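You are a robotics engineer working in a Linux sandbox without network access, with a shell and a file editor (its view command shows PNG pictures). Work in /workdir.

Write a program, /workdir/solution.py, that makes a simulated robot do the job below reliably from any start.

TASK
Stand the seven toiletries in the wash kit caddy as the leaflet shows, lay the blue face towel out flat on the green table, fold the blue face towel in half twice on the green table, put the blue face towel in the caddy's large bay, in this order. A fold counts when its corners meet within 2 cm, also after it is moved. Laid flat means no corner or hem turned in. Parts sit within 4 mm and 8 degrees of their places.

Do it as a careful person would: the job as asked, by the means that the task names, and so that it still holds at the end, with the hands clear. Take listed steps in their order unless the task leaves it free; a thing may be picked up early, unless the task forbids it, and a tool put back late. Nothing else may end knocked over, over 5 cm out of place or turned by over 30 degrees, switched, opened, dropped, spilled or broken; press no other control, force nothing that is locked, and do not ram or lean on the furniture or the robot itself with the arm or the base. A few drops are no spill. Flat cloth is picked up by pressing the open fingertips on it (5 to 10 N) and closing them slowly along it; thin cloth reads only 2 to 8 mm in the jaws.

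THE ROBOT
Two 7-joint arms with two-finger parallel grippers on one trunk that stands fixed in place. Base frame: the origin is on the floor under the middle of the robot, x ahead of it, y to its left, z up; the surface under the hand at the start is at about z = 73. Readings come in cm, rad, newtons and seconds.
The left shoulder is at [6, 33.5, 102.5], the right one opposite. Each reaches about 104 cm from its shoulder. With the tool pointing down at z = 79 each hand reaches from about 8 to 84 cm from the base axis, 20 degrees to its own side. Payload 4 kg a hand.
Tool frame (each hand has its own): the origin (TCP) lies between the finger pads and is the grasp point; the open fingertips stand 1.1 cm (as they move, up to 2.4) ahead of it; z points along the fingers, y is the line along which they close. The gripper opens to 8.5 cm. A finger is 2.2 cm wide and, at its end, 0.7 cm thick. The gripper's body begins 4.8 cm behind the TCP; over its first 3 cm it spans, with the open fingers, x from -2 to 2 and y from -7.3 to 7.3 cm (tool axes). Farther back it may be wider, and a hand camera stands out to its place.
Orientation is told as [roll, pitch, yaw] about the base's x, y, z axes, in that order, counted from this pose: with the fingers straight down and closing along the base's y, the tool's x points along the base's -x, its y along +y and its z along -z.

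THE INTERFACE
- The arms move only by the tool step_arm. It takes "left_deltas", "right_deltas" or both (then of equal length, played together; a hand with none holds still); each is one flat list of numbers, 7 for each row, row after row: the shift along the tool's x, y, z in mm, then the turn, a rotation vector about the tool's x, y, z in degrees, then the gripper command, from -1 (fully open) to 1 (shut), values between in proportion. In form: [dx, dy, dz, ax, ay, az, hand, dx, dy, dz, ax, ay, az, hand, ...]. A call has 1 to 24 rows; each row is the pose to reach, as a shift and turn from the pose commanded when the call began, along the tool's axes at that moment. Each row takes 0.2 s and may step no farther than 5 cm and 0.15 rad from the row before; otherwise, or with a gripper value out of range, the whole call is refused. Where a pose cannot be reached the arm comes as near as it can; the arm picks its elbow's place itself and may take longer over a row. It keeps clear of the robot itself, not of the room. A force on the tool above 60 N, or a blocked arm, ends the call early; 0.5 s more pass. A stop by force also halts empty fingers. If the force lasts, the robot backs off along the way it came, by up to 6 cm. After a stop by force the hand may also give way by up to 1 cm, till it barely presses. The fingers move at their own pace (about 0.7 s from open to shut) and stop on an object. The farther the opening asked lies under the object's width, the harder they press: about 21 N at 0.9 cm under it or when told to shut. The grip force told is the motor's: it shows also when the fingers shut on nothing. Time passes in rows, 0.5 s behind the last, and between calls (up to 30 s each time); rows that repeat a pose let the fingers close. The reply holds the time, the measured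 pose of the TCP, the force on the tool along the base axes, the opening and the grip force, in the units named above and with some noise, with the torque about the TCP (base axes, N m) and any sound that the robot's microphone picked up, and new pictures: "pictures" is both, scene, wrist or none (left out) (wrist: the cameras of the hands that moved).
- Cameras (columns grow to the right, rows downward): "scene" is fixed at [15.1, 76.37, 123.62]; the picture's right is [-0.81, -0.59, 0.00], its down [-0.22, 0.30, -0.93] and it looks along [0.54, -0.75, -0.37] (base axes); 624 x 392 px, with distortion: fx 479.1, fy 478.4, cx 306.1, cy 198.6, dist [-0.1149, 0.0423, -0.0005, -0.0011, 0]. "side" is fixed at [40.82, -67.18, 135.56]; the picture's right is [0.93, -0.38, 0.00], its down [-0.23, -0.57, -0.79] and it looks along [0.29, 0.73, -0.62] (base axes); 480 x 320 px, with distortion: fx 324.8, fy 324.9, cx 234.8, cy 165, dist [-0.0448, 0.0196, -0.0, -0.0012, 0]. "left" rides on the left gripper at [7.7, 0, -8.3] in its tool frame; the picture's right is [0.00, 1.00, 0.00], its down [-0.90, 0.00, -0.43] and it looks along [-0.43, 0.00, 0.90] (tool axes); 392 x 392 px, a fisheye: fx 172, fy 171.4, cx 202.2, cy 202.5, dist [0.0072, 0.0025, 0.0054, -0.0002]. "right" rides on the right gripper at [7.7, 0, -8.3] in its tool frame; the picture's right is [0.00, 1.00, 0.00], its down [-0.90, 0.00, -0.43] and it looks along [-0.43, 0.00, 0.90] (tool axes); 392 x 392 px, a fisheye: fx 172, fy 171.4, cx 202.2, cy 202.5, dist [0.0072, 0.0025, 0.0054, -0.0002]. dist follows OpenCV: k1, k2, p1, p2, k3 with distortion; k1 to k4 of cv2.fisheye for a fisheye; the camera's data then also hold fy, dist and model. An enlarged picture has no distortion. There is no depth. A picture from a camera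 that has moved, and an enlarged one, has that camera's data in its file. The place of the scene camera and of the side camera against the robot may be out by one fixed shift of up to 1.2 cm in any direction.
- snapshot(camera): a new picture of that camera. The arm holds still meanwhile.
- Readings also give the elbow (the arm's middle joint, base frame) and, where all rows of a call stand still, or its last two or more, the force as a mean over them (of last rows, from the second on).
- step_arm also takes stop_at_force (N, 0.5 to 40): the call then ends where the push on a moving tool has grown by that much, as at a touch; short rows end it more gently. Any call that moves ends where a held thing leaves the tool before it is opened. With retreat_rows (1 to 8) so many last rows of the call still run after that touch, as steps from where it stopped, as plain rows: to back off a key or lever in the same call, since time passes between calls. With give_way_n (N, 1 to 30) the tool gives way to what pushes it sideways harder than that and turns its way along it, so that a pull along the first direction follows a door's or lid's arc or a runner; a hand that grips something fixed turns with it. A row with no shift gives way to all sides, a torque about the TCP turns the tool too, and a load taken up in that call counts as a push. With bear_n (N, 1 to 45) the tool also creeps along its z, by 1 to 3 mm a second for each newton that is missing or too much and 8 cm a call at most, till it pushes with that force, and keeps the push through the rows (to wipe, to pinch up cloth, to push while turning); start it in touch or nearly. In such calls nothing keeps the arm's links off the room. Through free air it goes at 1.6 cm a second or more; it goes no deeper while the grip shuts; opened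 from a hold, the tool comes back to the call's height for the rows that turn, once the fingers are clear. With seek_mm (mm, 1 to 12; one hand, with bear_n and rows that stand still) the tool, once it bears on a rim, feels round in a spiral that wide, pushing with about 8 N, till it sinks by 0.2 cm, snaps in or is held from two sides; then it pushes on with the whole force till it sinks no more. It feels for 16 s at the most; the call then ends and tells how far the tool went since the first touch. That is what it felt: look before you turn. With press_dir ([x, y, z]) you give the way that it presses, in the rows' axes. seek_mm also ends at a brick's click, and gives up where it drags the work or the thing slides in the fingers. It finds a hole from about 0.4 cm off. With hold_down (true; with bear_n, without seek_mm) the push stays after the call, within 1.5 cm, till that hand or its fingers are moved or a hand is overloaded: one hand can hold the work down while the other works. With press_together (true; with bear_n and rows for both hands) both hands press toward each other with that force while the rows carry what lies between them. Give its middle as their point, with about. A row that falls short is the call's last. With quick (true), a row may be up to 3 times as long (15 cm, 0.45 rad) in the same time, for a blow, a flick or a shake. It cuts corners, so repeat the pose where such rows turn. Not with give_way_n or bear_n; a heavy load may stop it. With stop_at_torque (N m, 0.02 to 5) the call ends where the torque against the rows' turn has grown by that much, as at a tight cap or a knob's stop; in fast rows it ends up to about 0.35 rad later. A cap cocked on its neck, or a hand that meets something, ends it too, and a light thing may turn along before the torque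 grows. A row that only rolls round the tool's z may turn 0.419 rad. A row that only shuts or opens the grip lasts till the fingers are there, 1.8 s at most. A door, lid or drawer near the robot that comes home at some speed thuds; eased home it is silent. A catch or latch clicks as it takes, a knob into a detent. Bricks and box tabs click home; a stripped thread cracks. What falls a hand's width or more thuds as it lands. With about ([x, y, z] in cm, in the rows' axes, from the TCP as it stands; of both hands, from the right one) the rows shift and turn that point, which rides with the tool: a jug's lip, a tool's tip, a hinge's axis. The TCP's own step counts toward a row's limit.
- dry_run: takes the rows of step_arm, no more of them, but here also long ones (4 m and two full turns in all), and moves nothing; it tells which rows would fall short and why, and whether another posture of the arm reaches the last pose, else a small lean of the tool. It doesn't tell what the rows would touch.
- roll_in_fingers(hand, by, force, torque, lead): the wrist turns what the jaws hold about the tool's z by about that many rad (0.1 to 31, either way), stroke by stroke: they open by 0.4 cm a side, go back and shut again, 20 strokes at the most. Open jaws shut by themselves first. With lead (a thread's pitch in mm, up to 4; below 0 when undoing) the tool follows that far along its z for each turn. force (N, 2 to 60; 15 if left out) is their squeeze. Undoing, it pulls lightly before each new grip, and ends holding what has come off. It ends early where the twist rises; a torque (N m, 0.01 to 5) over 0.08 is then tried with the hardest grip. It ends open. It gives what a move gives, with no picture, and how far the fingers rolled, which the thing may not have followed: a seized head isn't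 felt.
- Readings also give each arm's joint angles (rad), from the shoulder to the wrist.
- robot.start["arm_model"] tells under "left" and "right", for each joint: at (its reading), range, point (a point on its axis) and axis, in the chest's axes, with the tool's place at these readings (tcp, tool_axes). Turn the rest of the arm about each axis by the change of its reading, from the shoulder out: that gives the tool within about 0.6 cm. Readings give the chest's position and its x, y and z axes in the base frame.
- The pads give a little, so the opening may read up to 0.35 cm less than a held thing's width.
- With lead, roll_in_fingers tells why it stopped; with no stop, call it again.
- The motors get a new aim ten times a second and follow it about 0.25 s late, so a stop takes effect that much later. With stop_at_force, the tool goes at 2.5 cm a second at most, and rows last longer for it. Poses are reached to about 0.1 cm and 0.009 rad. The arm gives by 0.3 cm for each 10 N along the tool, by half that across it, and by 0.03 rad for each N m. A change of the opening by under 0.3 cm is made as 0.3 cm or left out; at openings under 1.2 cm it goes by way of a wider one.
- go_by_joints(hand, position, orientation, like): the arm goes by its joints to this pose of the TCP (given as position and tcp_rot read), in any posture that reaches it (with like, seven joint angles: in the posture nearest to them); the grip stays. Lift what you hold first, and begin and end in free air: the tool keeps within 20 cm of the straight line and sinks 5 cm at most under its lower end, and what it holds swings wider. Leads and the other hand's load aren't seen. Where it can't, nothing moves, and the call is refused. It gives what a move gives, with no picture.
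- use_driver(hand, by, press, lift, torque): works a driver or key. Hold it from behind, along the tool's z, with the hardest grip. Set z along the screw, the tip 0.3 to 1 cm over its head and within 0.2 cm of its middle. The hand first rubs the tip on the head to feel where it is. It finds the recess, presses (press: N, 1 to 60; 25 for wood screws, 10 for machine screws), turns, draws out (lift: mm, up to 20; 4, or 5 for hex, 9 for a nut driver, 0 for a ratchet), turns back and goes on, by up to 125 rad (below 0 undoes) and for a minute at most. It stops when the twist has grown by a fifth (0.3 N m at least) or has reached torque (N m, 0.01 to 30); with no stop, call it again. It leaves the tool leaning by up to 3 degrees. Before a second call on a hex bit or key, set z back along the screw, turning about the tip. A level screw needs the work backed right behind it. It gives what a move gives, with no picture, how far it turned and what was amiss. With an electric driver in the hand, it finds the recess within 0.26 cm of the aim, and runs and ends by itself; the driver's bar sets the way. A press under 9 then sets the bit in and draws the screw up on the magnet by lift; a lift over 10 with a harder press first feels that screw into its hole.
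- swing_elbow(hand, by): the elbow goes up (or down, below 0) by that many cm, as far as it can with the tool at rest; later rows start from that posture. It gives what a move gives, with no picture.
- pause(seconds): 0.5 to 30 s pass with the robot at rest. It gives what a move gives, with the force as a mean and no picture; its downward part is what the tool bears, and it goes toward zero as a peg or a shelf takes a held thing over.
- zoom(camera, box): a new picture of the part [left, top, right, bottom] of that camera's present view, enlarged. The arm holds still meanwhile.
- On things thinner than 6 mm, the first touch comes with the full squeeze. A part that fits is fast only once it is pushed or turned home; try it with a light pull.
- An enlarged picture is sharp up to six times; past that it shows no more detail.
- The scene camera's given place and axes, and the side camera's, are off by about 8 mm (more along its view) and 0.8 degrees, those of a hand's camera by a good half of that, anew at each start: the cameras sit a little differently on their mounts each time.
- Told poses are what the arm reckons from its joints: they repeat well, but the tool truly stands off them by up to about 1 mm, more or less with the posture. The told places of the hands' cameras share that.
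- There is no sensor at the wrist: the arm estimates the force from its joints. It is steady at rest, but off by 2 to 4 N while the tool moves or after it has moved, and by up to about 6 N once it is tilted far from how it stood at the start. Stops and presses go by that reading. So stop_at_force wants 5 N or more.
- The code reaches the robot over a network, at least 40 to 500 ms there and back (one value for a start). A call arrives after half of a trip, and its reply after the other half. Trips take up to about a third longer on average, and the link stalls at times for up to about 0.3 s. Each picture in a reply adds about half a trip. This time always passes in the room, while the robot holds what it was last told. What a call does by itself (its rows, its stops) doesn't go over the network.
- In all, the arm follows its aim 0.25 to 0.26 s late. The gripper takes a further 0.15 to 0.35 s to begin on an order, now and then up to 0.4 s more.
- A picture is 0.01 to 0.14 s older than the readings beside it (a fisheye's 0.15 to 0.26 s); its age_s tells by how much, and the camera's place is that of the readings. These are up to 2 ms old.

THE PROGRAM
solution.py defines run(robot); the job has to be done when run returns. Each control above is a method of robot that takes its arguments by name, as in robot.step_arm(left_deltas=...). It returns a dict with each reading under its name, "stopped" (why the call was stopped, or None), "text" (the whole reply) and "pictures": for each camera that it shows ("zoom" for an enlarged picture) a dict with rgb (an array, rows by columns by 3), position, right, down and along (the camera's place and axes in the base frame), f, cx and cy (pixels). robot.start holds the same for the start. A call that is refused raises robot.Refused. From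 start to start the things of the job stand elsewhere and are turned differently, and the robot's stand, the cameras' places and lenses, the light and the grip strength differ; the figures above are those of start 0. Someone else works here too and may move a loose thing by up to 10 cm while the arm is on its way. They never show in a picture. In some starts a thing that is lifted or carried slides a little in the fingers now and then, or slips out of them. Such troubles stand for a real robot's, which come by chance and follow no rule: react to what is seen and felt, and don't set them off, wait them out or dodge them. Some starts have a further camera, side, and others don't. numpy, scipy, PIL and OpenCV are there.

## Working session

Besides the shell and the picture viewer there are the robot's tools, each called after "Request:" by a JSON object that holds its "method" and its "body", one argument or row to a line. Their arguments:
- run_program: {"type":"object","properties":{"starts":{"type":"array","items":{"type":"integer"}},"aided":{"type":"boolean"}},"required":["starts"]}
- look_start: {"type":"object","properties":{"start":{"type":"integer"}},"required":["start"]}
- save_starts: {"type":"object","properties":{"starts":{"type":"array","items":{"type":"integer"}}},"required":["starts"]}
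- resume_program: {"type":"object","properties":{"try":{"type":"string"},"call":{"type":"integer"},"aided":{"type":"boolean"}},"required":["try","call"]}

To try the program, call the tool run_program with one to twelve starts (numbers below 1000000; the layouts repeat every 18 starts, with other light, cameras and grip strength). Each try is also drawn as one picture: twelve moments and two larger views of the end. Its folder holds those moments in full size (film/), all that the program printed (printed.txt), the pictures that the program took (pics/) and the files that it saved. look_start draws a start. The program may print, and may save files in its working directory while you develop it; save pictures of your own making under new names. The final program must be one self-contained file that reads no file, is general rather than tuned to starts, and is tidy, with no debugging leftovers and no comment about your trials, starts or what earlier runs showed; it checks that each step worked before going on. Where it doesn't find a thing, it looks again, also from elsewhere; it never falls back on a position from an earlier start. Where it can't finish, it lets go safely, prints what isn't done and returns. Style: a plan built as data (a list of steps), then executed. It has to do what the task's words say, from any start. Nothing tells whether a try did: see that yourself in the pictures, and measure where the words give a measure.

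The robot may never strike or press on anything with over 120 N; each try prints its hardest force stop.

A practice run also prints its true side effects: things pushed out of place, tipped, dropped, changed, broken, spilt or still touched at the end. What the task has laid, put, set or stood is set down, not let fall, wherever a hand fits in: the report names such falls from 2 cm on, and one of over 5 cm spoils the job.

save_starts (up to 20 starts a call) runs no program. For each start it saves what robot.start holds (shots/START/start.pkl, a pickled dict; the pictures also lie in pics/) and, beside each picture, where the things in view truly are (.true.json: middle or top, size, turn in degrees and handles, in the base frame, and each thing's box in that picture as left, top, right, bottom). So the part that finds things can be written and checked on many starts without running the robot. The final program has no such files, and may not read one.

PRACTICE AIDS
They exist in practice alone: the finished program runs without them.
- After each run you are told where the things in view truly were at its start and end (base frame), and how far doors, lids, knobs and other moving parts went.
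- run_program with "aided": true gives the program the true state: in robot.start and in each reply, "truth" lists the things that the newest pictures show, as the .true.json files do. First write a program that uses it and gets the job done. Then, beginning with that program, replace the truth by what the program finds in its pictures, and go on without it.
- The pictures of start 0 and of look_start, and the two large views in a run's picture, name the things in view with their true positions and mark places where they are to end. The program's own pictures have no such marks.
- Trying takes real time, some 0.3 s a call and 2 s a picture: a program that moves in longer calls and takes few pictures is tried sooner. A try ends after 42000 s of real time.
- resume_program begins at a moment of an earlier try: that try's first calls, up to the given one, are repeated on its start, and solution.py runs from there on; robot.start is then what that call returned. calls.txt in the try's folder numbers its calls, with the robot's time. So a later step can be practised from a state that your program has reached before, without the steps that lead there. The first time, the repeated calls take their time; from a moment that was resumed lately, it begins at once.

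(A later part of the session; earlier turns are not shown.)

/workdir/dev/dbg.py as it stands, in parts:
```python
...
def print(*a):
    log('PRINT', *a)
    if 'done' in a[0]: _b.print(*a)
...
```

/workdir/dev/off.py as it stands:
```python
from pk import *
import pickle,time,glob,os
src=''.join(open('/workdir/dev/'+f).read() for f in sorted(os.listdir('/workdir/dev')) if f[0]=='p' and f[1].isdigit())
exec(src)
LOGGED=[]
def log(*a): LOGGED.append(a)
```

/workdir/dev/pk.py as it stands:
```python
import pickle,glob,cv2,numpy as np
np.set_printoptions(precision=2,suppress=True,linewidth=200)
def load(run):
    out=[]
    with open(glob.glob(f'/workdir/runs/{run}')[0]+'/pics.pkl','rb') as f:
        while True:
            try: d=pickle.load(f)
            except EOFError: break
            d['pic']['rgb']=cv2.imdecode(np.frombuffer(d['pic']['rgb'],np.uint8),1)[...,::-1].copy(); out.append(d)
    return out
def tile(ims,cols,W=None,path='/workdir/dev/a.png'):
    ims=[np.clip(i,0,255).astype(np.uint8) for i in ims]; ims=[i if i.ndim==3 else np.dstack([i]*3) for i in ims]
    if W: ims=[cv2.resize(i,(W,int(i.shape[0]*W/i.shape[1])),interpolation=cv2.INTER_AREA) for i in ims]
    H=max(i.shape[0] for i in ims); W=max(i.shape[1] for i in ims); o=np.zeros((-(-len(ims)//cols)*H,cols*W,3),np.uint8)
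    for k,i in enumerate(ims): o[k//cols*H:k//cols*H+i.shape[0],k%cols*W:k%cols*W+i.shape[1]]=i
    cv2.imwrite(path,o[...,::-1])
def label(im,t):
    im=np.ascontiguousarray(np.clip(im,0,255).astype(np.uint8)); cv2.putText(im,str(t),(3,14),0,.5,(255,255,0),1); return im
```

```bash
cd /workdir; for s in 246 247 248 249 250 251 252 253 254 255 256 257; do echo "== $s"; grep -E "PRINT|STOP" runs/016_start$s/log.txt | cut -c1-60,150-330 | sed 's/q\[[^]]*\]//g' | grep -v "lay_out.*push" | cut -c1-170 | head -24; done; cat dev/lg.sh
```

```text
== 246
#77 158s step lower<insert<attempt<execute R[ 64.48 -13.44   row 11 (right hand): the force on the tool changed by as much as was asked; the
#108 205s step lower<insert<attempt<execute R[ 64.14 -18.03 n row 12 (right hand): the force on the tool changed by as much as was asked; the
#139 251s step lower<insert<attempt<execute R[ 63.74 -22.34  in row 11 (right hand): the force on the tool changed by as much as was asked; the
#166 292s step lower<insert<attempt<execute R[ 63.36 -26.81 d in row 11 (right hand): the force on the tool changed by as much as was asked; the
#192 338s step carry<insert<attempt<execute R[56.5  -0.98 82 row 10 (right hand): the held thing left the tool; the commanded pose is now th
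PRINT stand the soap box in the caddy: the soap box slipped 
#229 391s step lower<insert<attempt<execute R[ 59.24 -14.01 d in row 11 (right hand): the force on the tool changed by as much as was asked; the
#256 430s step lower<insert<attempt<execute R[ 58.18 -25.54 d in row 11 (right hand): the force on the tool changed by as much as was asked; the
#294 495s step lower<insert<attempt<execute R[ 58.64 -20.19 n row 11 (right hand): the force on the tool changed by as much as was asked; the
PRINT lay the towel out flat: the check failed
PRINT all steps are done
== 247
#75 142s step lower<insert<attempt<execute R[ 51.41 -10.42   row 10 (right hand): the force on the tool changed by as much as was asked; the
#102 178s step lower<insert<attempt<execute R[ 51.4  -14.9  n row 10 (right hand): the force on the tool changed by as much as was asked; the
#128 214s step lower<insert<attempt<execute R[ 51.34 -19.38 n row 12 (right hand): the force on the tool changed by as much as was asked; the
#145 235s step carry<insert<attempt<execute R[ 54.37 -28.35  row 6 (right hand): the held thing left the tool; the commanded pose is now the
PRINT stand the lotion bottle in the caddy: the lotion bottl
#192 309s step lower<insert<attempt<execute R[ 51.42 -23.75 n row 11 (right hand): the force on the tool changed by as much as was asked; the
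#219 349s step carry<insert<attempt<execute R[48.51 -3.03 82 row 6 (right hand): the held thing left the tool; the commanded pose is now the
PRINT stand the soap box in the caddy: the soap box slipped 
#257 397s step lower<insert<attempt<execute R[ 46.17 -11.4  n row 10 (right hand): the force on the tool changed by as much as was asked; the
#288 437s step lower<insert<attempt<execute R[ 46.18 -22.97 ow 10 (right hand): the force on the tool changed by as much as was asked; the
#324 488s step lower<insert<attempt<execute R[ 46.17 -17.58 n row 11 (right hand): the force on the tool changed by as much as was asked; the
#355 540s step lay_out<attempt<execute L[ 41.94  21.7  106.429 106.56][  -2    8 -179] F[ 3  6 -1] w0.6 g7  STOP stopped in row 6 (left hand): the force on the tool chang
PRINT lay the towel out flat: the check failed
PRINT all steps are done
== 248
#78 167s step lower<insert<attempt<execute R[ 54.81 -25.61   row 10 (right hand): the force on the tool changed by as much as was asked; the
#111 216s step lower<insert<attempt<execute R[ 55.22 -30.06 d in row 11 (right hand): the force on the tool changed by as much as was asked; the
#141 259s step lower<insert<attempt<execute R[ 55.75 -34.59  row 11 (right hand): the force on the tool changed by as much as was asked; the
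#167 296s step lower<insert<attempt<execute R[ 56.22 -38.9  n row 10 (right hand): the force on the tool changed by as much as was asked; the
#198 343s step lower<insert<attempt<execute R[ 49.72 -27.08 w 11 (right hand): the force on the tool changed by as much as was asked; the
#225 387s step lower<insert<attempt<execute R[ 50.91 -38.64 ow 10 (right hand): the force on the tool changed by as much as was asked; the
#259 444s step lower<insert<attempt<execute R[ 50.3  -33.59 n row 6 (right hand): the force on the tool changed by as much as was asked; the 
#261 463s step lower<insert<attempt<execute R[ 50.16 -33.52 n row 4 (right hand): the force on the tool changed by as much as was asked; the 
PRINT stand the toothpaste box in the caddy: the toothpaste 
#310 552s step lower<insert<attempt<execute R[ 50.32 -33.56 n row 6 (right hand): the force on the tool changed by as much as was asked; the 
#311 559s step insert<attempt<execute R[ 50.21 -33.27  81.494 (right hand): it sank and bears again, or is held from two sides; the com
#312 560s step lower<insert<attempt<execute R[ 50.23 -33.26 n row 4 (right hand): the force on the tool changed by as much as was asked; the 
PRINT lay the towel out flat: the check failed
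PRINT all steps are done
== 249
#75 142s step lower<insert<attempt<execute R[ 56.75 -13.37   row 12 (right hand): the force on the tool changed by as much as was asked; the
#106 180s step lower<insert<attempt<execute R[ 56.74 -17.79 n row 12 (right hand): the force on the tool changed by as much as was asked; the
#132 215s step lower<insert<attempt<execute R[ 56.78 -22.2  n row 11 (right hand): the force on the tool changed by as much as was asked; the
#161 253s step lower<insert<attempt<execute R[ 56.81 -26.74 d in row 11 (right hand): the force on the tool changed by as much as was asked; the
#195 304s step lower<insert<attempt<execute R[ 51.54 -14.31 ow 11 (right hand): the force on the tool changed by as much as was asked; the
#231 364s step lower<insert<attempt<execute R[ 51.52 -25.84 n row 11 (right hand): the force on the tool changed by as much as was asked; the
#267 410s step lower<insert<attempt<execute R[ 51.52 -20.54 ow 10 (right hand): the force on the tool changed by as much as was asked; the
PRINT all steps are done
== 250
#82 159s step lower<insert<attempt<execute R[ 56.73 -19.53   in row 11 (right hand): the force on the tool changed by as much as was asked; the
#113 200s step lower<insert<attempt<execute R[ 56.83 -24.24 d in row 10 (right hand): the force on the tool changed by as much as was asked; the
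#143 238s step lower<insert<attempt<execute R[ 56.77 -28.59  in row 12 (right hand): the force on the tool changed by as much as was asked; the
#172 275s step lower<insert<attempt<execute R[ 56.88 -33.05 d in row 10 (right hand): the force on the tool changed by as much as was asked; the
PRINT stand the soap box in the caddy: the caddy has moved
#242 376s step carry<insert<attempt<execute R[ 47.74 -18.61  row 7 (right hand): the held thing left the tool; the commanded pose is now the
PRINT stand the soap box in the caddy: the soap box slipped 
#269 422s step lower<set_down<lay_in_bay<move_to_bay<set_upr.2  0.9  0.2  1.1  1.3] STOP stopped in row 9 (right hand): the force on the tool changed by as much as was as
#335 524s step lower<insert<attempt<execute R[ 54.86 -21.16 d in row 11 (right hand): the force on the tool changed by as much as was asked; the
#364 564s step lower<insert<attempt<execute R[ 54.41 -32.8  d in row 10 (right hand): the force on the tool changed by as much as was asked; the
#397 607s step lower<insert<attempt<execute R[ 54.6  -27.34 d in row 11 (right hand): the force on the tool changed by as much as was asked; the
PRINT lay the towel out flat: the check failed
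#531 825s step press_on<put_in_bay<attempt<execute R[ 68.37 OP stopped in row 5 (right hand): the force on the tool changed by as much as was asked; the 
PRINT put the towel in the large bay: not all layers of the 
#574 921s step lead<put_in_bay<attempt<execute R[ 75.21 -27.OP stopped in row 3 (right hand): the force on the tool passed its limit at 71 N (the reading
PRINT put the towel in the large bay: stopped in row 3 (righstop); the commanded pose is now the measured one
PRINT put the towel in the large bay: the caddy was not foun
PRINT lay the towel out flat: no two corners of the towel we
PRINT lay the towel out flat: no two corners of the towel we
PRINT lay the towel out flat: no two corners of the towel we
PRINT lay the towel out flat: no two corners of the towel we
PRINT lay the towel out flat: no two corners of the towel we
PRINT lay the towel out flat: no two corners of the towel we
PRINT lay the towel out flat: no two corners of the towel we
== 251
#76 168s step lower<insert<attempt<execute R[ 56.94 -15.06   row 13 (right hand): the force on the tool changed by as much as was asked; the
#104 217s step lower<insert<attempt<execute R[ 56.96 -19.54 d in row 10 (right hand): the force on the tool changed by as much as was asked; the
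#138 272s step lower<insert<attempt<execute R[ 56.97 -24.1   in row 11 (right hand): the force on the tool changed by as much as was asked; the
#167 320s step lower<insert<attempt<execute R[ 57.05 -28.33 d in row 11 (right hand): the force on the tool changed by as much as was asked; the
#199 381s step lower<insert<attempt<execute R[ 51.7  -16.03 w 10 (right hand): the force on the tool changed by as much as was asked; the
#231 440s step lower<insert<attempt<execute R[ 51.72 -27.6  ow 11 (right hand): the force on the tool changed by as much as was asked; the
#260 490s step lower<insert<attempt<execute R[ 51.79 -22.33 n row 11 (right hand): the force on the tool changed by as much as was asked; the
PRINT all steps are done
== 252
#73 154s step lower<insert<attempt<execute R[ 61.59 -10.43   in row 11 (right hand): the force on the tool changed by as much as was asked; the
#102 198s step lower<insert<attempt<execute R[ 61.63 -15.01 n row 11 (right hand): the force on the tool changed by as much as was asked; the
#128 237s step lower<insert<attempt<execute R[ 61.5  -19.54 d in row 10 (right hand): the force on the tool changed by as much as was asked; the
#157 279s step lower<insert<attempt<execute R[ 61.54 -23.92 d in row 11 (right hand): the force on the tool changed by as much as was asked; the
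#191 338s step lower<insert<attempt<execute R[ 56.3  -11.45 n row 11 (right hand): the force on the tool changed by as much as was asked; the
#233 409s step lower<insert<attempt<execute R[ 56.19 -23.02 n row 11 (right hand): the force on the tool changed by as much as was asked; the
#267 466s step lower<insert<attempt<execute R[ 56.39 -17.83 d in row 11 (right hand): the force on the tool changed by as much as was asked; the
PRINT lay the towel out flat: the check failed
PRINT all steps are done
== 253
#76 151s step lower<insert<attempt<execute R[ 51.3  -18.49   row 11 (right hand): the force on the tool changed by as much as was asked; the
#109 197s step lower<insert<attempt<execute R[ 51.5  -22.98 d in row 10 (right hand): the force on the tool changed by as much as was asked; the
#136 235s step lower<insert<attempt<execute R[ 51.66 -27.47 d in row 10 (right hand): the force on the tool changed by as much as was asked; the
#164 276s step lower<insert<attempt<execute R[ 51.88 -31.93 d in row 11 (right hand): the force on the tool changed by as much as was asked; the
#200 337s step lower<insert<attempt<execute R[ 46.19 -19.68  row 11 (right hand): the force on the tool changed by as much as was asked; the
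#237 391s step lower<insert<attempt<execute R[ 46.49 -31.34 n row 10 (right hand): the force on the tool changed by as much as was asked; the
#271 438s step lower<insert<attempt<execute R[ 46.39 -25.92 n row 10 (right hand): the force on the tool changed by as much as was asked; the
PRINT lay the towel out flat: the check failed
PRINT all steps are done
== 254
#77 161s step lower<insert<attempt<execute R[50.41 -9.57 79.w 11 (right hand): the force on the tool changed by as much as was asked; the
#104 202s step lower<insert<attempt<execute R[ 50.46 -14.11 n row 11 (right hand): the force on the tool changed by as much as was asked; the
#131 245s step lower<insert<attempt<execute R[ 50.57 -18.64  in row 11 (right hand): the force on the tool changed by as much as was asked; the
#160 289s step lower<insert<attempt<execute R[ 50.59 -23.05 d in row 10 (right hand): the force on the tool changed by as much as was asked; the
#198 351s step lower<insert<attempt<execute R[ 45.35 -10.76  row 11 (right hand): the force on the tool changed by as much as was asked; the
#230 400s step lower<insert<attempt<execute R[ 45.41 -22.4  d in row 11 (right hand): the force on the tool changed by as much as was asked; the
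#252 432s step carry<insert<attempt<execute R[43.59 -6.09 92w 12 (right hand): the held thing left the tool; the commanded pose is now th
PRINT stand the toothpaste box in the caddy: the toothpaste 
PRINT stand the toothpaste box in the caddy: there is no roo
PRINT stand the toothpaste box in the caddy: there is no roo
PRINT stand the toothpaste box in the caddy: there is no roo
PRINT stand the toothpaste box in the caddy: there is no roo
PRINT stand the toothpaste box in the caddy: there is no roo
PRINT stand the toothpaste box in the caddy: there is no roo
PRINT lay the towel out flat: the check failed
PRINT not done: stand the toothpaste box in the caddy
== 255
#76 148s step lower<insert<attempt<execute R[ 51.93 -22.02   in row 11 (right hand): the force on the tool changed by as much as was asked; the
#105 188s step lower<insert<attempt<execute R[ 51.61 -26.58 d in row 11 (right hand): the force on the tool changed by as much as was asked; the
#135 228s step lower<insert<attempt<execute R[ 51.39 -30.98  in row 11 (right hand): the force on the tool changed by as much as was asked; the
#161 264s step lower<insert<attempt<execute R[ 51.16 -35.32 d in row 10 (right hand): the force on the tool changed by as much as was asked; the
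#197 324s step lower<insert<attempt<execute R[ 46.7  -22.77  in row 10 (right hand): the force on the tool changed by as much as was asked; the
#233 377s step lower<insert<attempt<execute R[ 45.91 -34.35 d in row 9 (right hand): the force on the tool changed by as much as was asked; the 
#263 415s step lower<insert<attempt<execute R[ 46.3  -28.97 d in row 11 (right hand): the force on the tool changed by as much as was asked; the
PRINT lay the towel out flat: the check failed
PRINT all steps are done
== 256
#78 153s step lower<insert<attempt<execute R[ 56.96 -18.78   row 11 (right hand): the force on the tool changed by as much as was asked; the
#107 193s step lower<insert<attempt<execute R[ 56.68 -23.32 d in row 10 (right hand): the force on the tool changed by as much as was asked; the
#136 233s step lower<insert<attempt<execute R[ 56.4  -27.77  in row 11 (right hand): the force on the tool changed by as much as was asked; the
#166 274s step lower<insert<attempt<execute R[ 56.19 -32.25 d in row 10 (right hand): the force on the tool changed by as much as was asked; the
#206 338s step lower<insert<attempt<execute R[ 51.75 -19.51  row 10 (right hand): the force on the tool changed by as much as was asked; the
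#235 382s step lower<insert<attempt<execute R[ 51.09 -31.12 d in row 11 (right hand): the force on the tool changed by as much as was asked; the
#270 432s step lower<insert<attempt<execute R[ 51.39 -25.72 d in row 10 (right hand): the force on the tool changed by as much as was asked; the
PRINT lay the towel out flat: the check failed
PRINT all steps are done
== 257
#76 154s step lower<insert<attempt<execute R[ 51.37 -20.39   row 12 (right hand): the force on the tool changed by as much as was asked; the
#110 202s step lower<insert<attempt<execute R[ 51.33 -24.91 n row 11 (right hand): the force on the tool changed by as much as was asked; the
#139 245s step lower<insert<attempt<execute R[ 51.35 -29.4   in row 10 (right hand): the force on the tool changed by as much as was asked; the
#167 288s step lower<insert<attempt<execute R[ 51.37 -33.81 n row 11 (right hand): the force on the tool changed by as much as was asked; the
#202 346s step lower<insert<attempt<execute R[ 46.15 -21.42 n row 10 (right hand): the force on the tool changed by as much as was asked; the
#240 404s step lower<insert<attempt<execute R[ 46.27 -33.   n row 11 (right hand): the force on the tool changed by as much as was asked; the
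#273 451s step lower<insert<attempt<execute R[ 46.2  -27.54 ow 10 (right hand): the force on the tool changed by as much as was asked; the
PRINT lay the towel out flat: the check failed
PRINT all steps are done
#!/bin/bash
# lg.sh run from to [width]: compact log
awk -v a=$2 -v b=$3 '/^#/{n=substr($1,2)+0} n>=a&&n<=b' runs/$1*/log.txt | sed -E 's/ q\[[^]]*\]//g; s/ +/ /g; s/\[ /[/g; s/np.float64//g; s/array//g; s/<stand_in_caddy//' | cut -c1-${4:-170}
```

```bash
cd /workdir && python3 dev/tc.py 016 2>&1 | cut -c1-220
```

```text
== 246 F2   0.3, 0.4,-0.9 | -0.1,-0.2,-0.4 |  0.2,-0.2, 0.2 | -0.3,-0.0, 0.9 max 0.8
       BAY  0.4, 0.7,-0.6 | -0.5,-0.3,-0.6 |  0.1,-0.2, 0.2 |  0.0,-0.1, 1.1 max 1.3 [1.31]  
       chg  0.1, 0.2      | -0.4,-0.1      | -0.1,-0.1      |  0.3,-0.1     
== 247 F2   0.2, 0.4,-1.2 |  0.4, 0.2,-0.6 |  0.4,-0.8, 0.2 | -1.0, 0.2, 1.5 max 1.6
       BAY  0.0, 0.0,-0.9 |  0.1,-0.1,-0.4 |  0.1,-0.6, 0.1 | -0.2, 0.6, 1.3 max 1.1 [1.2]  
       chg -0.2,-0.4      | -0.3,-0.3      | -0.3, 0.2      |  0.8, 0.4     
== 248 F2   0.5, 0.8,-0.9 |  0.5, 0.3,-0.3 | -0.1,-1.2, 0.1 | -0.8, 0.1, 1.1 max 2.2
       BAY  0.3, 0.3,-0.9 |  0.1,-0.3,-0.5 |  0.0,-0.5, 0.1 | -0.6, 0.6, 1.3 max 1.3 [1.48]  
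       chg -0.1,-0.6      | -0.3,-0.7      |  0.1, 0.7      |  0.3, 0.5     
== 249 F2   0.2, 0.6,-1.0 |  0.0,-0.2,-0.4 | -0.1,-0.6, 0.2 | -0.2, 0.2, 1.3 max 1.1
       BAY  0.2, 0.5,-0.8 | -0.3,-0.6,-0.7 |  0.0,-0.2, 0.1 |  0.0, 0.3, 1.4 max 1.2 [1.35]  
       chg  0.0,-0.1      | -0.4,-0.3      |  0.1, 0.3      |  0.2, 0.1     
== 250 F2   0.2, 0.7,-0.9 |  0.2, 0.0,-0.4 |  0.1,-0.9, 0.3 | -0.5, 0.1, 1.0 max 1.6
== 251 F2   0.1, 0.7,-0.9 |  0.0,-0.4,-0.3 | -0.1,-0.7, 0.2 | -0.1, 0.3, 1.0 max 1.4
       BAY  0.1, 0.1,-0.9 | -0.2,-0.8,-0.6 | -0.1,-0.3, 0.2 |  0.2, 1.0, 1.1 max 1.9 [1.24]  
       chg -0.1,-0.6      | -0.3,-0.4      |  0.0, 0.4      |  0.3, 0.7     
== 252 F2   0.4, 0.3,-1.1 |  0.4,-0.3,-0.4 |  0.2,-0.4, 0.2 | -0.9, 0.3, 1.4 max 1.4
       BAY  0.2, 0.8,-0.6 |  0.0,-0.4,-0.6 |  0.0,-0.4, 0.1 | -0.3, 0.2, 1.2 max 1.2 [1.52]  
       chg -0.2, 0.4      | -0.3,-0.2      | -0.1,-0.1      |  0.6,-0.2     
== 253 F2   0.1, 0.6,-1.0 |  0.2,-0.0,-0.4 | -0.1,-0.7, 0.2 | -0.2, 0.1, 1.1 max 1.2
       BAY  0.3, 0.5,-0.8 |  0.2,-0.3,-0.5 | -0.3,-0.7,-0.1 | -0.1, 0.4, 1.4 max 1.3 [1.49]  
       chg  0.2,-0.0      | -0.0,-0.2      | -0.3,-0.0      |  0.1, 0.3     
== 254 F2   0.1, 0.5,-1.1 |  0.3,-0.1,-0.3 |  0.3,-0.3, 0.3 | -0.8,-0.0, 1.0 max 1.1
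       BAY  0.1, 0.2,-0.8 |  0.1,-0.4,-0.4 |  0.3,-0.2, 0.3 | -0.4, 0.5, 1.0 max 1.0 [1.32]  
       chg -0.0,-0.2      | -0.3,-0.3      | -0.1, 0.1      |  0.3, 0.5     
== 255 F2   0.5, 0.4,-0.8 | -0.1,-0.4,-0.4 |  0.3,-0.1, 0.2 | -0.6, 0.1, 0.9 max 1.1
       BAY  0.3, 0.2,-0.7 | -0.5,-0.7,-0.6 |  0.3,-0.1, 0.3 | -0.2, 0.5, 1.1 max 1.2 [1.25]  
       chg -0.1,-0.1      | -0.3,-0.3      |  0.1, 0.1      |  0.4, 0.4     
== 256 F2   0.3, 0.7,-0.9 |  0.2,-0.1,-0.3 |  0.1,-0.8, 0.2 | -0.6, 0.1, 0.9 max 1.5
       BAY  0.3, 0.2,-0.8 | -0.1,-0.5,-0.5 |  0.1,-0.2, 0.2 | -0.2, 0.6, 1.0 max 1.1 [1.59]  
       chg -0.0,-0.6      | -0.3,-0.5      | -0.0, 0.5      |  0.4, 0.5     
== 257 F2   0.2, 0.6,-1.1 |  0.2,-0.1,-0.5 |  0.3,-0.8, 0.1 | -0.6, 0.4, 1.4 max 1.5
       BAY  0.2, 0.4,-0.8 |  0.0,-0.4,-0.6 | -0.0,-0.7,-0.0 | -0.2, 0.8, 1.4 max 1.5 [1.36]  
       chg  0.1,-0.2      | -0.1,-0.3      | -0.3, 0.1      |  0.4, 0.4     
```

```bash
cd /workdir && cat > dev/t31.py <<'EOF'
# when does the caddy move?
from off import *
import sys
for run in sorted(glob.glob('/workdir/runs/'+sys.argv[1]+'_start*')):
    last=None; out=[]
    with open(run+'/pics.pkl','rb') as f:
        while True:
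            try: d=pickle.load(f)
            except EOFError: break
            t=d['truth'].get('wash kit caddy')
            if t is None: continue
            p=np.r_[t['centre'][:2],t['yaw']]
            if last is not None and (np.abs(p-last)>[.25,.25,1.5]).any(): out.append(f"#{ln}-{d['n']} {d['by'][6:22]} {np.round(p-last,1)}")
            last,ln=p,d['n']
    print(run[-3:],'; '.join(out))
EOF
cd dev && python3 t31.py 016; cd ..; grep -n "put_in_bay" runs/016_start252/log.txt | sed -E 's/ q\[[^]]*\]//g; s/ +/ /g' | cut -c1-200; grep BAYPOS runs/016*/log.txt | cut -c10-
```

```text
246 #319-339 watch_from<see_t [-0.6 -1.8 -4. ]
247 
248 #337-357 watch_from<see_t [-0.5 -1.1 -4. ]
249 #290-310 watch_from<see_t [ 0.  -0.3 -1. ]
250 #194-198 picture<insert<a [ 3. -1. -3.]; #420-440 watch_from<see_t [-0.3 -1.4 -3. ]; #529-543 find_towel<attem [1.  3.8 8. ]; #564-572 towel_log<put_in [ 0.4  7.5 -2. ]; #572-583 find_towel<attem [ 12.  -20.4  -3. ]
251 #283-303 watch_from<see_t [-0.3 -1.4 -4. ]
252 #292-312 watch_from<see_t [-0.6 -2.9 -6. ]
253 #294-314 watch_from<see_t [-0.3 -1.2 -4. ]
254 
255 #286-306 watch_from<see_t [-0.5 -1.5 -5. ]
256 
257 
482:#394 682s step rise<park<put_in_bay<attempt<execute L[60.75 18.4 97.02][ 0 0 180] F[ 0 0 -1] w2.85 g0
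483:#395 691s go_b swing<park<put_in_bay<attempt<execute L[ 34.96 51.98 103.02][ 0 0 52] F[2 0 0] w2.85 g0
484:#396 694s step go<lies_there<refind_caddy<put_in_bay<attempt<execute R[ 59.43 -24.81 96.95][ 0 0 -90] F[ 2 0 -3] w2.51 g0
485:#398 695s zoom lies_there<refind_caddy<put_in_bay<attempt<execute
487:#399 699s step go<press_on<put_in_bay<attempt<execute R[68.75 -3.9 85.05][ -13 0 -180] F[ 0 -2 -3] w6.0 g0
488:#401 700s zoom still_there<press_on<put_in_bay<attempt<execute
490:#402 702s step press_on<put_in_bay<attempt<execute R[68.91 -3.97 79.18][-13 0 180] F[-2 0 0] w6.0 g0
491:#403 704s step press_on<put_in_bay<attempt<execute R[68.94 -3.95 76.28][-13 0 180] F[0 0 1] w6.04 g0
492:#404 705s step press_on<put_in_bay<attempt<execute R[68.92 -3.8 75.73][-13 0 180] F[0 0 1] w6.04 g1
493:#405 708s step put_in_bay<attempt<execute R[69.16 -2.88 76.08][-25 0 180] F[-2 -4 7] w2.89 g3
494:#406 711s step put_in_bay<attempt<execute R[69.04 -2.16 76.09][-26 0 180] F[-2 -2 6] w1.56 g20
495:#407 712s step take_up<put_in_bay<attempt<execute R[68.91 -2.22 76.42][-25 0 180] F[1 1 0] w1.52 g20
497:#408 715s step lead<put_in_bay<attempt<execute R[68.84 1.33 90.83][-13 3 180] F[ 0 0 -1] w1.52 g19
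498:#409 715s snap towel_log<put_in_bay<attempt<execute
499:TOWEL hang put_in_bay c2 [72.5 0.1 88.3] d0 [ 0.2 -0.5 1.5] d1 [ 0.2 -0.4 0.5] d3 [-1. 0.7 5. ] top 93.3 open 0.11 quad [ 2.1 3.9 -11.7 4.6 -11.2 -2.9 1.8 0.1] hands [-37.54 51.88 14.72] [-3.66 1.
500:#410 721s step lead<put_in_bay<attempt<execute R[ 74.72 -21.42 77.56][-23 0 173] F[ 1 -1 -3] w1.48 g19
501:#411 721s snap towel_log<put_in_bay<attempt<execute
502:TOWEL hang put_in_bay c2 [ 78.1 -22.6 74.6] d0 [ 0.1 -0.7 1.4] d1 [ 0.2 -0.5 0.5] d3 [-0.7 0. 5.2] top 79.8 open 0.21 quad [ 3. 10.1 -11. 11.9 -11.7 -1.3 0.1 -0.7] hands [-43.14 74.58 28.42] [-3.3
503:#412 723s step put_in_bay<attempt<execute R[ 74.82 -21.6 78.72][ 0 0 173] F[ 1 -1 -3] w4.03 g0
504:#413 723s snap towel_log<put_in_bay<attempt<execute
505:TOWEL hang put_in_bay c2 [ 78.4 -25.3 73.7] d0 [0. 1.1 5.1] d1 [-0.1 0.7 4.2] d3 [-0.2 2.6 6.3] top 80.0 open 0.23 quad [ 2.7 12.8 -11.3 14.6 -12.6 1.4 0. 0. ] hands [-43.45 77.29 29.32] [-3.58 3.
506:#414 725s step let_go<put_in_bay<attempt<execute R[ 74.81 -21.58 78.72][ 0 0 173] F[ 1 -1 -3] w4.03 g0
507:#415 726s step let_go<put_in_bay<attempt<execute R[ 74.51 -24.08 78.73][ 0 0 173] F[ 1 0 -3] w4.03 g0
508:#416 728s step let_go<put_in_bay<attempt<execute R[ 74.57 -24.07 85.73][ 0 1 173] F[ 3 -2 -3] w4.03 g0
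start246/log.txt:BAYPOS [ 6.45 -7.55  5.87 -7.75  6.6  -6.61  6.33 -7.47]
start247/log.txt:BAYPOS [ 6.42 -7.64  6.41 -7.14  6.31 -7.04  6.1  -6.54]
start248/log.txt:BAYPOS [ 6.   -7.75  6.11 -7.55  6.33 -6.96  5.44 -6.63]
start249/log.txt:BAYPOS [ 6.35 -7.87  5.96 -8.18  6.53 -7.17  6.34 -7.27]
start251/log.txt:BAYPOS [ 6.44 -8.1   6.27 -8.61  6.52 -7.69  6.66 -6.78]
start252/log.txt:BAYPOS [ 6.34 -7.97  6.34 -7.97  6.41 -6.75  5.98 -7.41]
start253/log.txt:BAYPOS [ 6.45 -8.16  6.93 -7.74  7.01 -6.94  6.61 -7.05]
start254/log.txt:BAYPOS [ 6.88 -7.15  6.67 -7.35  6.68 -6.65  6.19 -6.44]
start255/log.txt:BAYPOS [ 6.79 -7.51  6.08 -8.21  6.75 -7.21  6.12 -6.99]
start256/log.txt:BAYPOS [ 6.38 -8.06  6.19 -8.37  6.55 -7.65  6.03 -7.27]
start257/log.txt:BAYPOS [ 6.49 -7.96  6.58 -7.66  6.76 -6.85  6.25 -6.46]
```

```bash
cd /workdir && dev/lg.sh 016_start250 515 578 190
```

```text
#515 792s step rise<go<watch_from<see_towel<fold_across<attempt<execute L[66.08 -16.97 92.97][13 16 -180] F[0 -1 2] w2.81 g0
#516 795s step go<watch_from<see_towel<fold_across<attempt<execute L[60.11 7.78 95.68][0 0 180] F[-2 0 1] w2.81 g0
#518 796s zoom watch_from<see_towel<fold_across<attempt<execute
#519 799s step go<watch_from<see_towel<fold_across<attempt<execute R[59.99 -26.22 95.48][0 0 -180] F[1 0 2] w2.52 g0
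#521 800s zoom watch_from<see_towel<fold_across<attempt<execute
TOWEL fold_across c2 [72.8 -16.1 73.3] d0 [-0.1 -1.6 1.2] d1 [0. -0.7 0.5] d3 [-0.7 -0.6 1.9] top 76.0 open 0.27 quad [0.3 13.4 -13.8 13.2 -14.2 -0.3 -0.1 -1.6] hands [-12.69 23.87 22.38] [-
SEEN [-14.16 12.93 -14.51 -0.62 0.12 -2.66 0.61 13.18] sides [13.56 14.77 15.85 14.77] area 228
rectangle [-0.54 0.07 1.75 0.07 0.59 0.08] 1.1
rectangle [-0.54 0.07 1.75 0.07 0.59 0.08] 1.1
#522 801s step rise<park<put_in_bay<attempt<execute L[60.11 7.78 97. ][0 0 180] F[-2 0 -1] w2.81 g0
#523 812s go_b swing<park<put_in_bay<attempt<execute L[35.01 52.03 102.99][0 0 52] F[2 -1 2] w2.81 g0
#524 816s step go<lies_there<refind_caddy<put_in_bay<attempt<execute R[57.64 -34.44 96.92][0 0 -90] F[0 -1 1] w2.52 g0
#526 817s zoom lies_there<refind_caddy<put_in_bay<attempt<execute
caddy [-0.48 -1.43 -0.06] 0.91 32
#527 821s step go<press_on<put_in_bay<attempt<execute R[68.28 -16.03 85.03][-13 0 178] F[-2 0 1] w6.08 g0
#529 822s zoom still_there<press_on<put_in_bay<attempt<execute
hover right 0.8501501501501502 0.999
#530 823s step press_on<put_in_bay<attempt<execute R[68.3 -16.14 79.06][-13 0 178] F[-1 0 2] w6.08 g0
#531 825s step press_on<put_in_bay<attempt<execute R[68.37 -16.14 77.9 ][-13 0 178] F[0 -3 2] w6.08 g0 STOP stopped in row 5 (right hand): the force on the tool changed by as much as was ask
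#532 826s step press_on<put_in_bay<attempt<execute R[68.38 -16.09 77.9 ][-12 0 178] F[-3 -4 7] w6.16 g2
#533 829s step put_in_bay<attempt<execute R[68.36 -15.16 78.2 ][-25 0 178] F[-2 -4 2] w2.91 g2
#534 831s step put_in_bay<attempt<execute R[68.38 -14.77 78.08][-25 0 178] F[-2 1 0] w0.29 g25
#535 832s step take_up<put_in_bay<attempt<execute R[68.35 -14.76 78.93][-25 0 178] F[-4 -2 -1] w0.29 g25
GRIPS [0.29]
PRINT put the towel in the large bay: not all layers of the towel are in the fingers
#536 833s step let_go_safely<attempt<execute R[68.35 -14.75 78.91][-25 0 178] F[-4 -2 -2] w0.29 g25
#537 835s step let_go<let_go_safely<attempt<execute R[68.36 -14.76 78.91][-25 0 178] F[-3 -2 -2] w3.95 g0
#538 837s step let_go<let_go_safely<attempt<execute R[68.42 -14.75 86.01][-25 0 178] F[-2 -1 0] w3.95 g0
#539 838s step rise<let_go_safely<attempt<execute R[68.47 -14.69 92.91][0 0 178] F[0 0 1] w3.95 g0
#540 839s go_b swing<park<find_towel<attempt<execute L[35.01 52.02 102.99][0 0 52] F[0 0 1] w2.81 g0
#541 843s step go<find_towel<attempt<execute R[53.9 -6.18 106.51][0 0 -90] F[-1 -1 2] w3.95 g0
#543 844s zoom find_towel<attempt<execute
work place [60.75 0.14]
#544 854s go_b swing<go<watch_from<see_towel<find_towel<attempt<execute L[60.59 8.28 95.65][0 0 -180] F[-1 3 2] w2.81 g0
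#545 855s step go<watch_from<see_towel<find_towel<attempt<execute L[60.55 8.29 95.65][0 0 -180] F[0 2 2] w2.81 g0
#547 856s zoom watch_from<see_towel<find_towel<attempt<execute
#548 859s step go<watch_from<see_towel<find_towel<attempt<execute R[60.55 -25.77 95.56][0 0 180] F[0 1 2] w3.95 g0
#550 860s zoom watch_from<see_towel<find_towel<attempt<execute
TOWEL find_towel c2 [72.7 -14. 73.3] d0 [0. -0.2 1.1] d1 [0. 0. 0.6] d3 [-0.5 -0.3 3.8] top 77.1 open 0.26 quad [0. -0.2 0.1 13.2 -14.1 12.8 -14.2 -0.8] hands [-12.16 22.28 22.35] [-12.17 -1
SEEN [-14.24 12.78 -15.08 -0.98 0.62 -0.52 0.35 13.11] sides [13.79 15.7 13.63 14.59] area 216
rectangle [-0.31 1. -0.47 -0.11 -0.33 0.4 ] 1.041
#551 862s step rise<park<put_in_bay<attempt<execute L[60.59 8.29 96.97][0 0 -180] F[-1 1 1] w2.81 g0
#552 872s go_b swing<park<put_in_bay<attempt<execute L[35.02 52.02 102.98][0 0 52] F[1 0 -1] w2.81 g0
#553 875s step go<lies_there<refind_caddy<put_in_bay<attempt<execute R[57.19 -35.38 96.83][0 0 -90] F[0 1 2] w3.95 g0
#555 876s zoom lies_there<refind_caddy<put_in_bay<attempt<execute
caddy [0.28 -0.01 0.04] 0.22 32
#556 878s step go<caddy_sightings<refind_caddy<put_in_bay<attempt<execute R[54.16 -28.51 107.63][0 0 -57] F[-2 -1 1] w3.95 g0
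#558 879s zoom caddy_sightings<refind_caddy<put_in_bay<attempt<execute
spot [67.3 -24.9 0.02] 0.4551679193973541
#559 882s step go<lies_there<refind_caddy<put_in_bay<attempt<execute R[58.21 -32.84 96.89][0 0 -90] F[-2 -1 2] w3.95 g0
#561 883s zoom lies_there<refind_caddy<put_in_bay<attempt<execute
caddy [-0.77 -0.73 -0.06] 0.44 32
#562 886s step go<press_on<put_in_bay<attempt<execute R[68.53 -12.96 84.94][-13 0 -179] F[-3 0 2] w6.03 g0
#564 888s zoom still_there<press_on<put_in_bay<attempt<execute
hover right 0.8844573604569597 0.9979
#565 889s step press_on<put_in_bay<attempt<execute R[68.47 -12.92 79.05][-13 0 -179] F[-1 -1 3] w6.03 g0
#566 891s step press_on<put_in_bay<attempt<execute R[68.44 -12.9 76.33][-13 0 -179] F[0 -1 2] w6.03 g0
#567 892s step press_on<put_in_bay<attempt<execute R[68.45 -12.8 75.95][-13 0 -179] F[-1 -1 3] w6.03 g0
#568 895s step put_in_bay<attempt<execute R[68.5 -11.69 76.14][-25 1 -179] F[0 -1 7] w2.91 g2
#569 911s step put_in_bay<attempt<execute R[68.59 -11.91 76.17][-24 0 -179] F[-2 -7 8] w2.08 g26
#570 912s step take_up<put_in_bay<attempt<execute R[68.42 -11.71 76.52][-24 0 -178] F[-1 -4 -2] w2.03 g25
GRIPS [2.03]
#571 915s step lead<put_in_bay<attempt<execute R[68.33 -7.9 90.99][-12 0 -179] F[-3 0 -4] w1.56 g26
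#572 915s snap towel_log<put_in_bay<attempt<execute
TOWEL hang put_in_bay c2 [72.4 -7.8 88.5] d0 [-0.5 -0.1 2.3] d1 [-0.2 0.1 1.5] d3 [-1.2 0.3 5.4] top 93.9 open 0.11 quad [0.9 -1.4 1.9 2.5 -11.2 5.8 -13.4 -1.3] hands [-37.37 59.82 14.47] [-
#573 920s step lead<put_in_bay<attempt<execute R[75.16 -27.33 81.44][-23 2 -179] F[-16 13 43] w1.87 g26
#574 921s step lead<put_in_bay<attempt<execute R[75.21 -27.37 81.52][-23 2 -179] F[-6 3 4] w1.92 g25 STOP stopped in row 3 (right hand): the force on the tool passed its limit at 71 N (the r
PRINT put the towel in the large bay: stopped in row 3 (right hand): the force on the tool passed its limit at 71 N (the readings are from after the stop); the commanded pose is now the meas
#575 922s step let_go_safely<attempt<execute R[75.24 -27.39 81.53][-23 2 -179] F[-14 0 24] w1.87 g26
#576 930s step let_go<let_go_safely<attempt<execute R[75.24 -27.62 81.84][-22 2 -180] F[-2 -1 7] w4.08 g1
#577 931s step let_go<let_go_safely<attempt<execute R[75.35 -27.57 86.58][-23 2 -178] F[0 0 0] w4.0 g0
#578 932s step let_go<let_go_safely<attempt<execute R[75.21 -27.6 88.85][-22 2 -179] F[0 -2 0] w4.0 g0
```

```bash
cd /workdir && dev/lg.sh 016_start252 290 312 210; grep "work place" runs/016*/log.txt | cut -c10-; dev/lg.sh 016_start250 188 200 170
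```

```text
#291 509s zoom still_there<press_on<pinch<lay_out<attempt<execute
hover left 0.9552747693541918 0.9972
#292 509s zoom still_there<press_on<pinch<lay_out<attempt<execute
hover right 0.9812646370023419 0.7686
#293 511s step press_on<pinch<lay_out<attempt<execute L[74.76 23.6 78.39][6 0 -156] F[0 1 0] w5.02 g0 R[73.63 2.86 78.59][-6 16 151] F[0 -2 -3] w5.05 g0
#294 513s step press_on<pinch<lay_out<attempt<execute L[74.83 23.56 75.62][6 0 -156] F[0 0 2] w5.02 g0 R[73.69 2.86 75.87][-6 16 151] F[2 0 -3] w5.05 g0
#295 515s step press_on<pinch<lay_out<attempt<execute L[74.81 23.53 75.36][6 0 -156] F[0 0 4] w5.02 g1 R[73.86 2.98 75.7 ][-6 16 151] F[-4 -4 6] w5.21 g3
#296 518s step pinch<lay_out<attempt<execute L[75.58 22.43 75.73][6 1 -156] F[0 -2 9] w1.1 g20 R[74.6 3.72 75.89][-6 16 152] F[-1 -2 7] w0.76 g7
#297 519s step take_up<pinch<lay_out<attempt<execute L[75.27 22.63 75.91][6 0 -156] F[2 -1 1] w1.06 g18 R[74.55 3.75 75.97][-6 16 152] F[2 -2 -1] w0.68 g5
GRIPS [1.06, 0.68]
#298 520s step lead<lay_out<attempt<execute L[75.28 22.58 83.85][6 0 -156] F[0 0 0] w1.03 g19 R[74.39 3.65 83.69][-6 16 152] F[0 -1 -2] w0.65 g4
#299 526s step lead<lay_out<attempt<execute L[46.6 18.75 106.28][0 9 180] F[1 -1 0] w0.99 g16 R[46.71 -0.3 106.39][0 9 180] F[2 0 -4] w0.65 g4
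#300 528s step lay_out<attempt<execute L[45.01 20.22 106.48][0 9 180] F[2 -9 -1] w1.03 g18 R[44.92 -1.84 106.55][-1 8 180] F[0 6 -5] w0.72 g6
span 22.060000000000002 None
#302 534s step lead<lay_out<attempt<execute L[71.07 20.21 76.32][0 8 180] F[0 -8 1] w1.03 g18 R[70.95 -1.96 76.29][0 9 -180] F[1 7 -2] w0.72 g6
#303 536s step let_go<lay_out<attempt<execute L[71.14 22.28 76.2 ][-1 9 -180] F[1 -1 0] w3.5 g0
#304 537s step let_go<lay_out<attempt<execute L[71.08 25.22 76.21][-1 9 -180] F[0 0 1] w3.5 g0
#305 539s step let_go<lay_out<attempt<execute L[71.1 25.19 83.24][-1 9 -180] F[1 0 0] w3.5 g0
#306 540s step let_go<lay_out<attempt<execute R[71.1 -4.09 76.06][1 9 -180] F[2 3 -4] w3.46 g0
#307 542s step let_go<lay_out<attempt<execute R[71.07 -6.97 76.13][1 9 -180] F[1 5 -4] w3.46 g0
#308 544s step let_go<lay_out<attempt<execute R[71.09 -7.17 83.1 ][1 9 -180] F[3 0 -3] w3.5 g0
#309 545s step rise<go<watch_from<see_towel<lay_out<attempt<execute L[71.09 25.29 92.99][0 0 -180] F[0 0 -2] w3.5 g0
#310 547s step go<watch_from<see_towel<lay_out<attempt<execute L[54.28 26.16 95.72][0 0 -180] F[1 -1 0] w3.5 g0
#312 548s zoom watch_from<see_towel<lay_out<attempt<execute
start246/log.txt:work place [65.5   6.12]
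start247/log.txt:work place [56.75 11.46]
start248/log.txt:work place [62.   -2.65]
start249/log.txt:work place [63.    9.41]
start250/log.txt:work place [60.75  0.14]
start250/log.txt:work place [60.75  0.14]
start250/log.txt:work place [60.75  0.14]
start250/log.txt:work place [60.75  0.14]
start250/log.txt:work place [60.75  0.14]
start250/log.txt:work place [60.75  0.14]
start250/log.txt:work place [60.75  0.14]
start250/log.txt:work place [60.75  0.14]
start250/log.txt:work place [60.75  0.14]
start250/log.txt:work place [60.75  0.14]
start251/log.txt:work place [60.75  5.88]
start252/log.txt:work place [60.    9.16]
start253/log.txt:work place [54.5   3.29]
start254/log.txt:work place [57.75 16.33]
start255/log.txt:work place [54.25 -1.5 ]
start256/log.txt:work place [62.75  4.4 ]
start257/log.txt:work place [56.75  1.76]
#188 305s step pick<attempt<execute R[42.39 -16.52 83.38][0 0 -5] F[-2 -1 3] w6.03 g0
#190 306s zoom pick<attempt<execute
still 0.91 0.0
#191 310s step take<pick<attempt<execute R[42.38 -16.49 77.55][0 0 -5] F[-2 0 3] w6.03 g0
#192 312s step grip<take<pick<attempt<execute R[42.36 -16.49 77.56][0 0 -5] F[-2 0 3] w4.99 g17
#194 313s zoom picture<study<pick<attempt<execute
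gripped [0.03 0.03 4.56] True
carry 78.4 [46.97 -18.56]
#195 315s step carry<insert<attempt<execute R[51.51 -20.67 82.89][0 1 1] F[-5 1 0] w4.99 g20
#196 316s step insert<attempt<execute R[51.66 -20.61 82.98][-1 0 0] F[-6 0 1] w4.99 g20
#198 317s zoom picture<insert<attempt<execute
slide [0.01 3.17 0.92] 0.92 0.01
SLID [0.11 0.03 7.72]
caddy [0.33 0.09 0. ] 0.28 54
PRINT stand the soap box in the caddy: the caddy has moved
carry 79.9 [47.02 -18.55]
#199 321s step carry<put_aside<let_go_safely<attempt<execute R[42.35 -16.55 87.64][0 0 -5] F[0 -1 1] w4.99 g20
#200 326s step lower<set_down<put_aside<let_go_safely<attempt<execute R[42.42 -16.48 80.79][0 0 -5] F[-3 -1 8] w4.99 g20
```

```bash
cd /workdir && dev/lg.sh 016_start254 246 330 190 | grep -vE "^(#[0-9]+ [0-9]+s (zoom|step go<|step rise<|go_b))" | head -70
```

```text
still 0.81 0.0
#248 424s step take<pick<attempt<execute R[41.63 5.76 83.61][0 0 42] F[-1 1 2] w4.04 g0
#249 427s step grip<take<pick<attempt<execute R[41.61 5.77 83.72][0 0 42] F[-1 0 2] w2.96 g16
gripped [0.03 -0.06 10.72] True
carry 81.6 [43.53 -5.58]
#252 432s step carry<insert<attempt<execute R[43.59 -6.09 92.29][0 0 21] F[1 0 1] w2.28 g0 STOP stopped in row 12 (right hand): the held thing left the tool; the commanded pose is now th
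PRINT stand the toothpaste box in the caddy: the toothpaste box slipped out of the fingers
#253 434s step grip<release<put_aside<let_go_safely<attempt<execute R[43.59 -6.11 92.29][0 0 21] F[1 0 2] w3.68 g0
#254 436s step release<put_aside<let_go_safely<attempt<execute R[43.58 -6.11 98.81][0 0 21] F[0 -1 -1] w3.68 g0
colour peak [41.07 -7.14] 0.6532289981842041
fit_fallen toothpaste box [40.84 -9.62 74.12] [-0.14 -0.99 0. ] 0.665
way round [-0.18 0.92]
LYING toothpaste box err [0.04 -0.12 0. ] at [40.8 -9.5 74.2] yaw -98 {'yaw': -7.0, 'tilt': 90}
low 0.0 [40.39 -12.84 76.1 0.95 -0.13 -1.71] [40.67 -10.86 81.9 0.6 -0.08 -4.85]
across 0.0 [40.84 -9.62 75.64 0. 0. -1.71]
PRINT stand the toothpaste box in the caddy: there is no room to take the toothpaste box
colour peak [41.34 -6.62] 0.8053629994392395
fit_fallen toothpaste box [40.84 -9.64 74.21] [0.13 0.99 -0. ] 1.055
fit_standing toothpaste box [41.53 -6.16 1.43] 0.44
peaks toothpaste box [40.74 -13.17 0.5 40.74 -8.67 0.15 40.99 -17.67 0.11]
fit_standing toothpaste box [40.53 -11.76 1.44] 0.38
fit_standing toothpaste box [41.35 -6.85 1.44] 0.41
colour peak [41.24 -6.42] 0.6928827166557312
fit_fallen toothpaste box [40.9 -9.68 74.23] [-0.12 -0.99 0. ] 0.885
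way round [-0.24 0.94]
LYING toothpaste box err [0.1 -0.18 0. ] at [40.8 -9.5 74.2] yaw -97 {'yaw': -7.0, 'tilt': 90}
low 0.0 [40.5 -12.9 76.1 0.95 -0.12 -1.69] [40.74 -10.92 81.9 0.61 -0.07 -4.84]
across 0.0 [40.9 -9.68 75.64 0. 0. -1.69]
PRINT stand the toothpaste box in the caddy: there is no room to take the toothpaste box
colour peak [41.15 -6.43] 0.8099967837333679
fit_fallen toothpaste box [40.87 -9.67 74.27] [0.13 0.99 -0.01] 1.103
```

```bash
cd /workdir && sed -n 325,400p dev/p4_toiletries.py; cat dev/t16.py
```

```text
        self.taken_at, self.face, self.pattern = self.arm.pose, None, None
        self.note()

    def note(self):
        self.foot = (self.thing.foot - self.arm.pose[:3]) @ self.arm.axes
        self.axes = self.arm.axes.T @ self.thing.axes

    def study(self):
        """Measures how a standing thing sits in the fingers."""
        view = self.picture()
        if self.in_sight(view):
            self.thing.foot = fit_gripped(self.thing, view)
        self.note()
        self.face = (self.face_in(view) - self.arm.pose[:3]) @ self.arm.axes
        log('gripped',self.foot,self.in_sight(view))  #DBG
        self.check(view)

    def picture(self, also=()):
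        hull = self.thing.hull()
        return self.job.body.look("right", [*(hull + (hull - hull.mean(0)) * 0.25), *also])

    def face_in(self, view):
        thing = self.thing
        return thing.face((view.place - thing.foot) @ thing.axes) @ thing.axes.T + thing.foot

    def in_sight(self, view):
        nearer = [hull for hull in self.job.others(self.thing)
                  if (hull.mean(0) - self.thing.foot) @ self.arm.axes[:, 0] > 1]
        return view.hides(nearer, self.face_in(view)).mean() < 0.15

    def carry_along(self):
        """Brings the thing's noted place up to date with the hand's; returns the height of its lowest point."""
        thing = self.thing
        thing.foot, thing.axes = self.arm.pose[:3] + self.arm.axes @ self.foot, self.arm.axes @ self.axes
        thing.likely, thing.patches = [], [thing.middle()[:2]]
        if self.arm.opening < self.width - 0.4:
            raise Trouble(f"the {thing.name} slipped out of the fingers")
        return thing.hull()[:, 2].min()

    def check(self, view):
        """Notes how far the thing has slid along the pads: by its print, or on a box's plain side by its edges."""
        if not self.in_sight(view):
            return
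        if self.width < self.thing.size[0] - 0.3:
            slide = self.slide_of_edges(view)
        elif self.pattern is None:
            self.pattern = print_of(view, self.face @ self.arm.axes.T + self.arm.pose[:3])
            return
        else:
            slide = self.slide_of_print(view)
        self.foot, self.face = slid(self.foot[None], slide)[0], slid(self.face, slide)
        self.axes = turned([0.0, slide[2], 0.0]) @ self.axes
        self.carry_along()
        if slide.any(): log('SLID',self.foot)  #DBG

    def slide_of_edges(self, view):
        thing, drops = self.thing, np.arange(-0.3, 3.0, 0.03)
        outline = placed(thing.outline((view.place - thing.foot) @ thing.axes), thing.foot, thing.axes)
        scores = sharpness(view, outline, outline[:, 0] - drops[:, None, None] * UP)
        log('edges',drops[np.argmax(scores - 0.02 * drops)],round(scores.max(),2))  #DBG
        return np.append(-drops[np.argmax(scores - 0.02 * drops)] * self.arm.axes[2, [0, 2]], 0.0)

    def slide_of_print(self, view):
        def seen(points):
            return print_of(view, points @ self.arm.axes.T + self.arm.pose[:3])

        best = np.array([0.0, 1.3, 0.0])
        for steps, counts, skip in (((0.12, 0.1, 0.03), (9, 20, 5), 4), ((0.04, 0.04, 0.008), (4, 4, 4), 2),
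                                    ((0.015, 0.015, 0.003), (3, 3, 3), 2)):
            slides, pattern = best + lattice(steps, counts), unit(self.pattern[::skip])
            scores = seen(slid(self.face[::skip], slides)) @ pattern
            best = slides[np.argmax(scores - np.abs(slides) @ [0.08, 0.05, 0.8])]
        log('slide',best*[1,1,57.3],round(scores.max(),2),round(seen(self.face[::skip]) @ pattern,2))  #DBG
        return best * (scores.max() > max(0.5, seen(self.face[::skip]) @ pattern + 0.2))

    def pose_to(self, foot, axes, near_yaw):
from off import *
import sys
ims=[]
D=load(sys.argv[1])
for d in D:
    if d['kind']=='zoom' and d['cam']=='right': ims.append((d['n'],d['by'][:12],d['pic']['rgb']))
if len(sys.argv)<3: print(' '.join(f'{n}:{b}' for n,b,_ in ims))
sel=[i for i in ims if i[0] in map(int,sys.argv[2:])]
if sel: tile([label(cv2.resize(i[2],(380,int(380*i[2].shape[0]/i[2].shape[1])),interpolation=cv2.INTER_AREA),i[0]) for i in sel],min(4,len(sel)))
```

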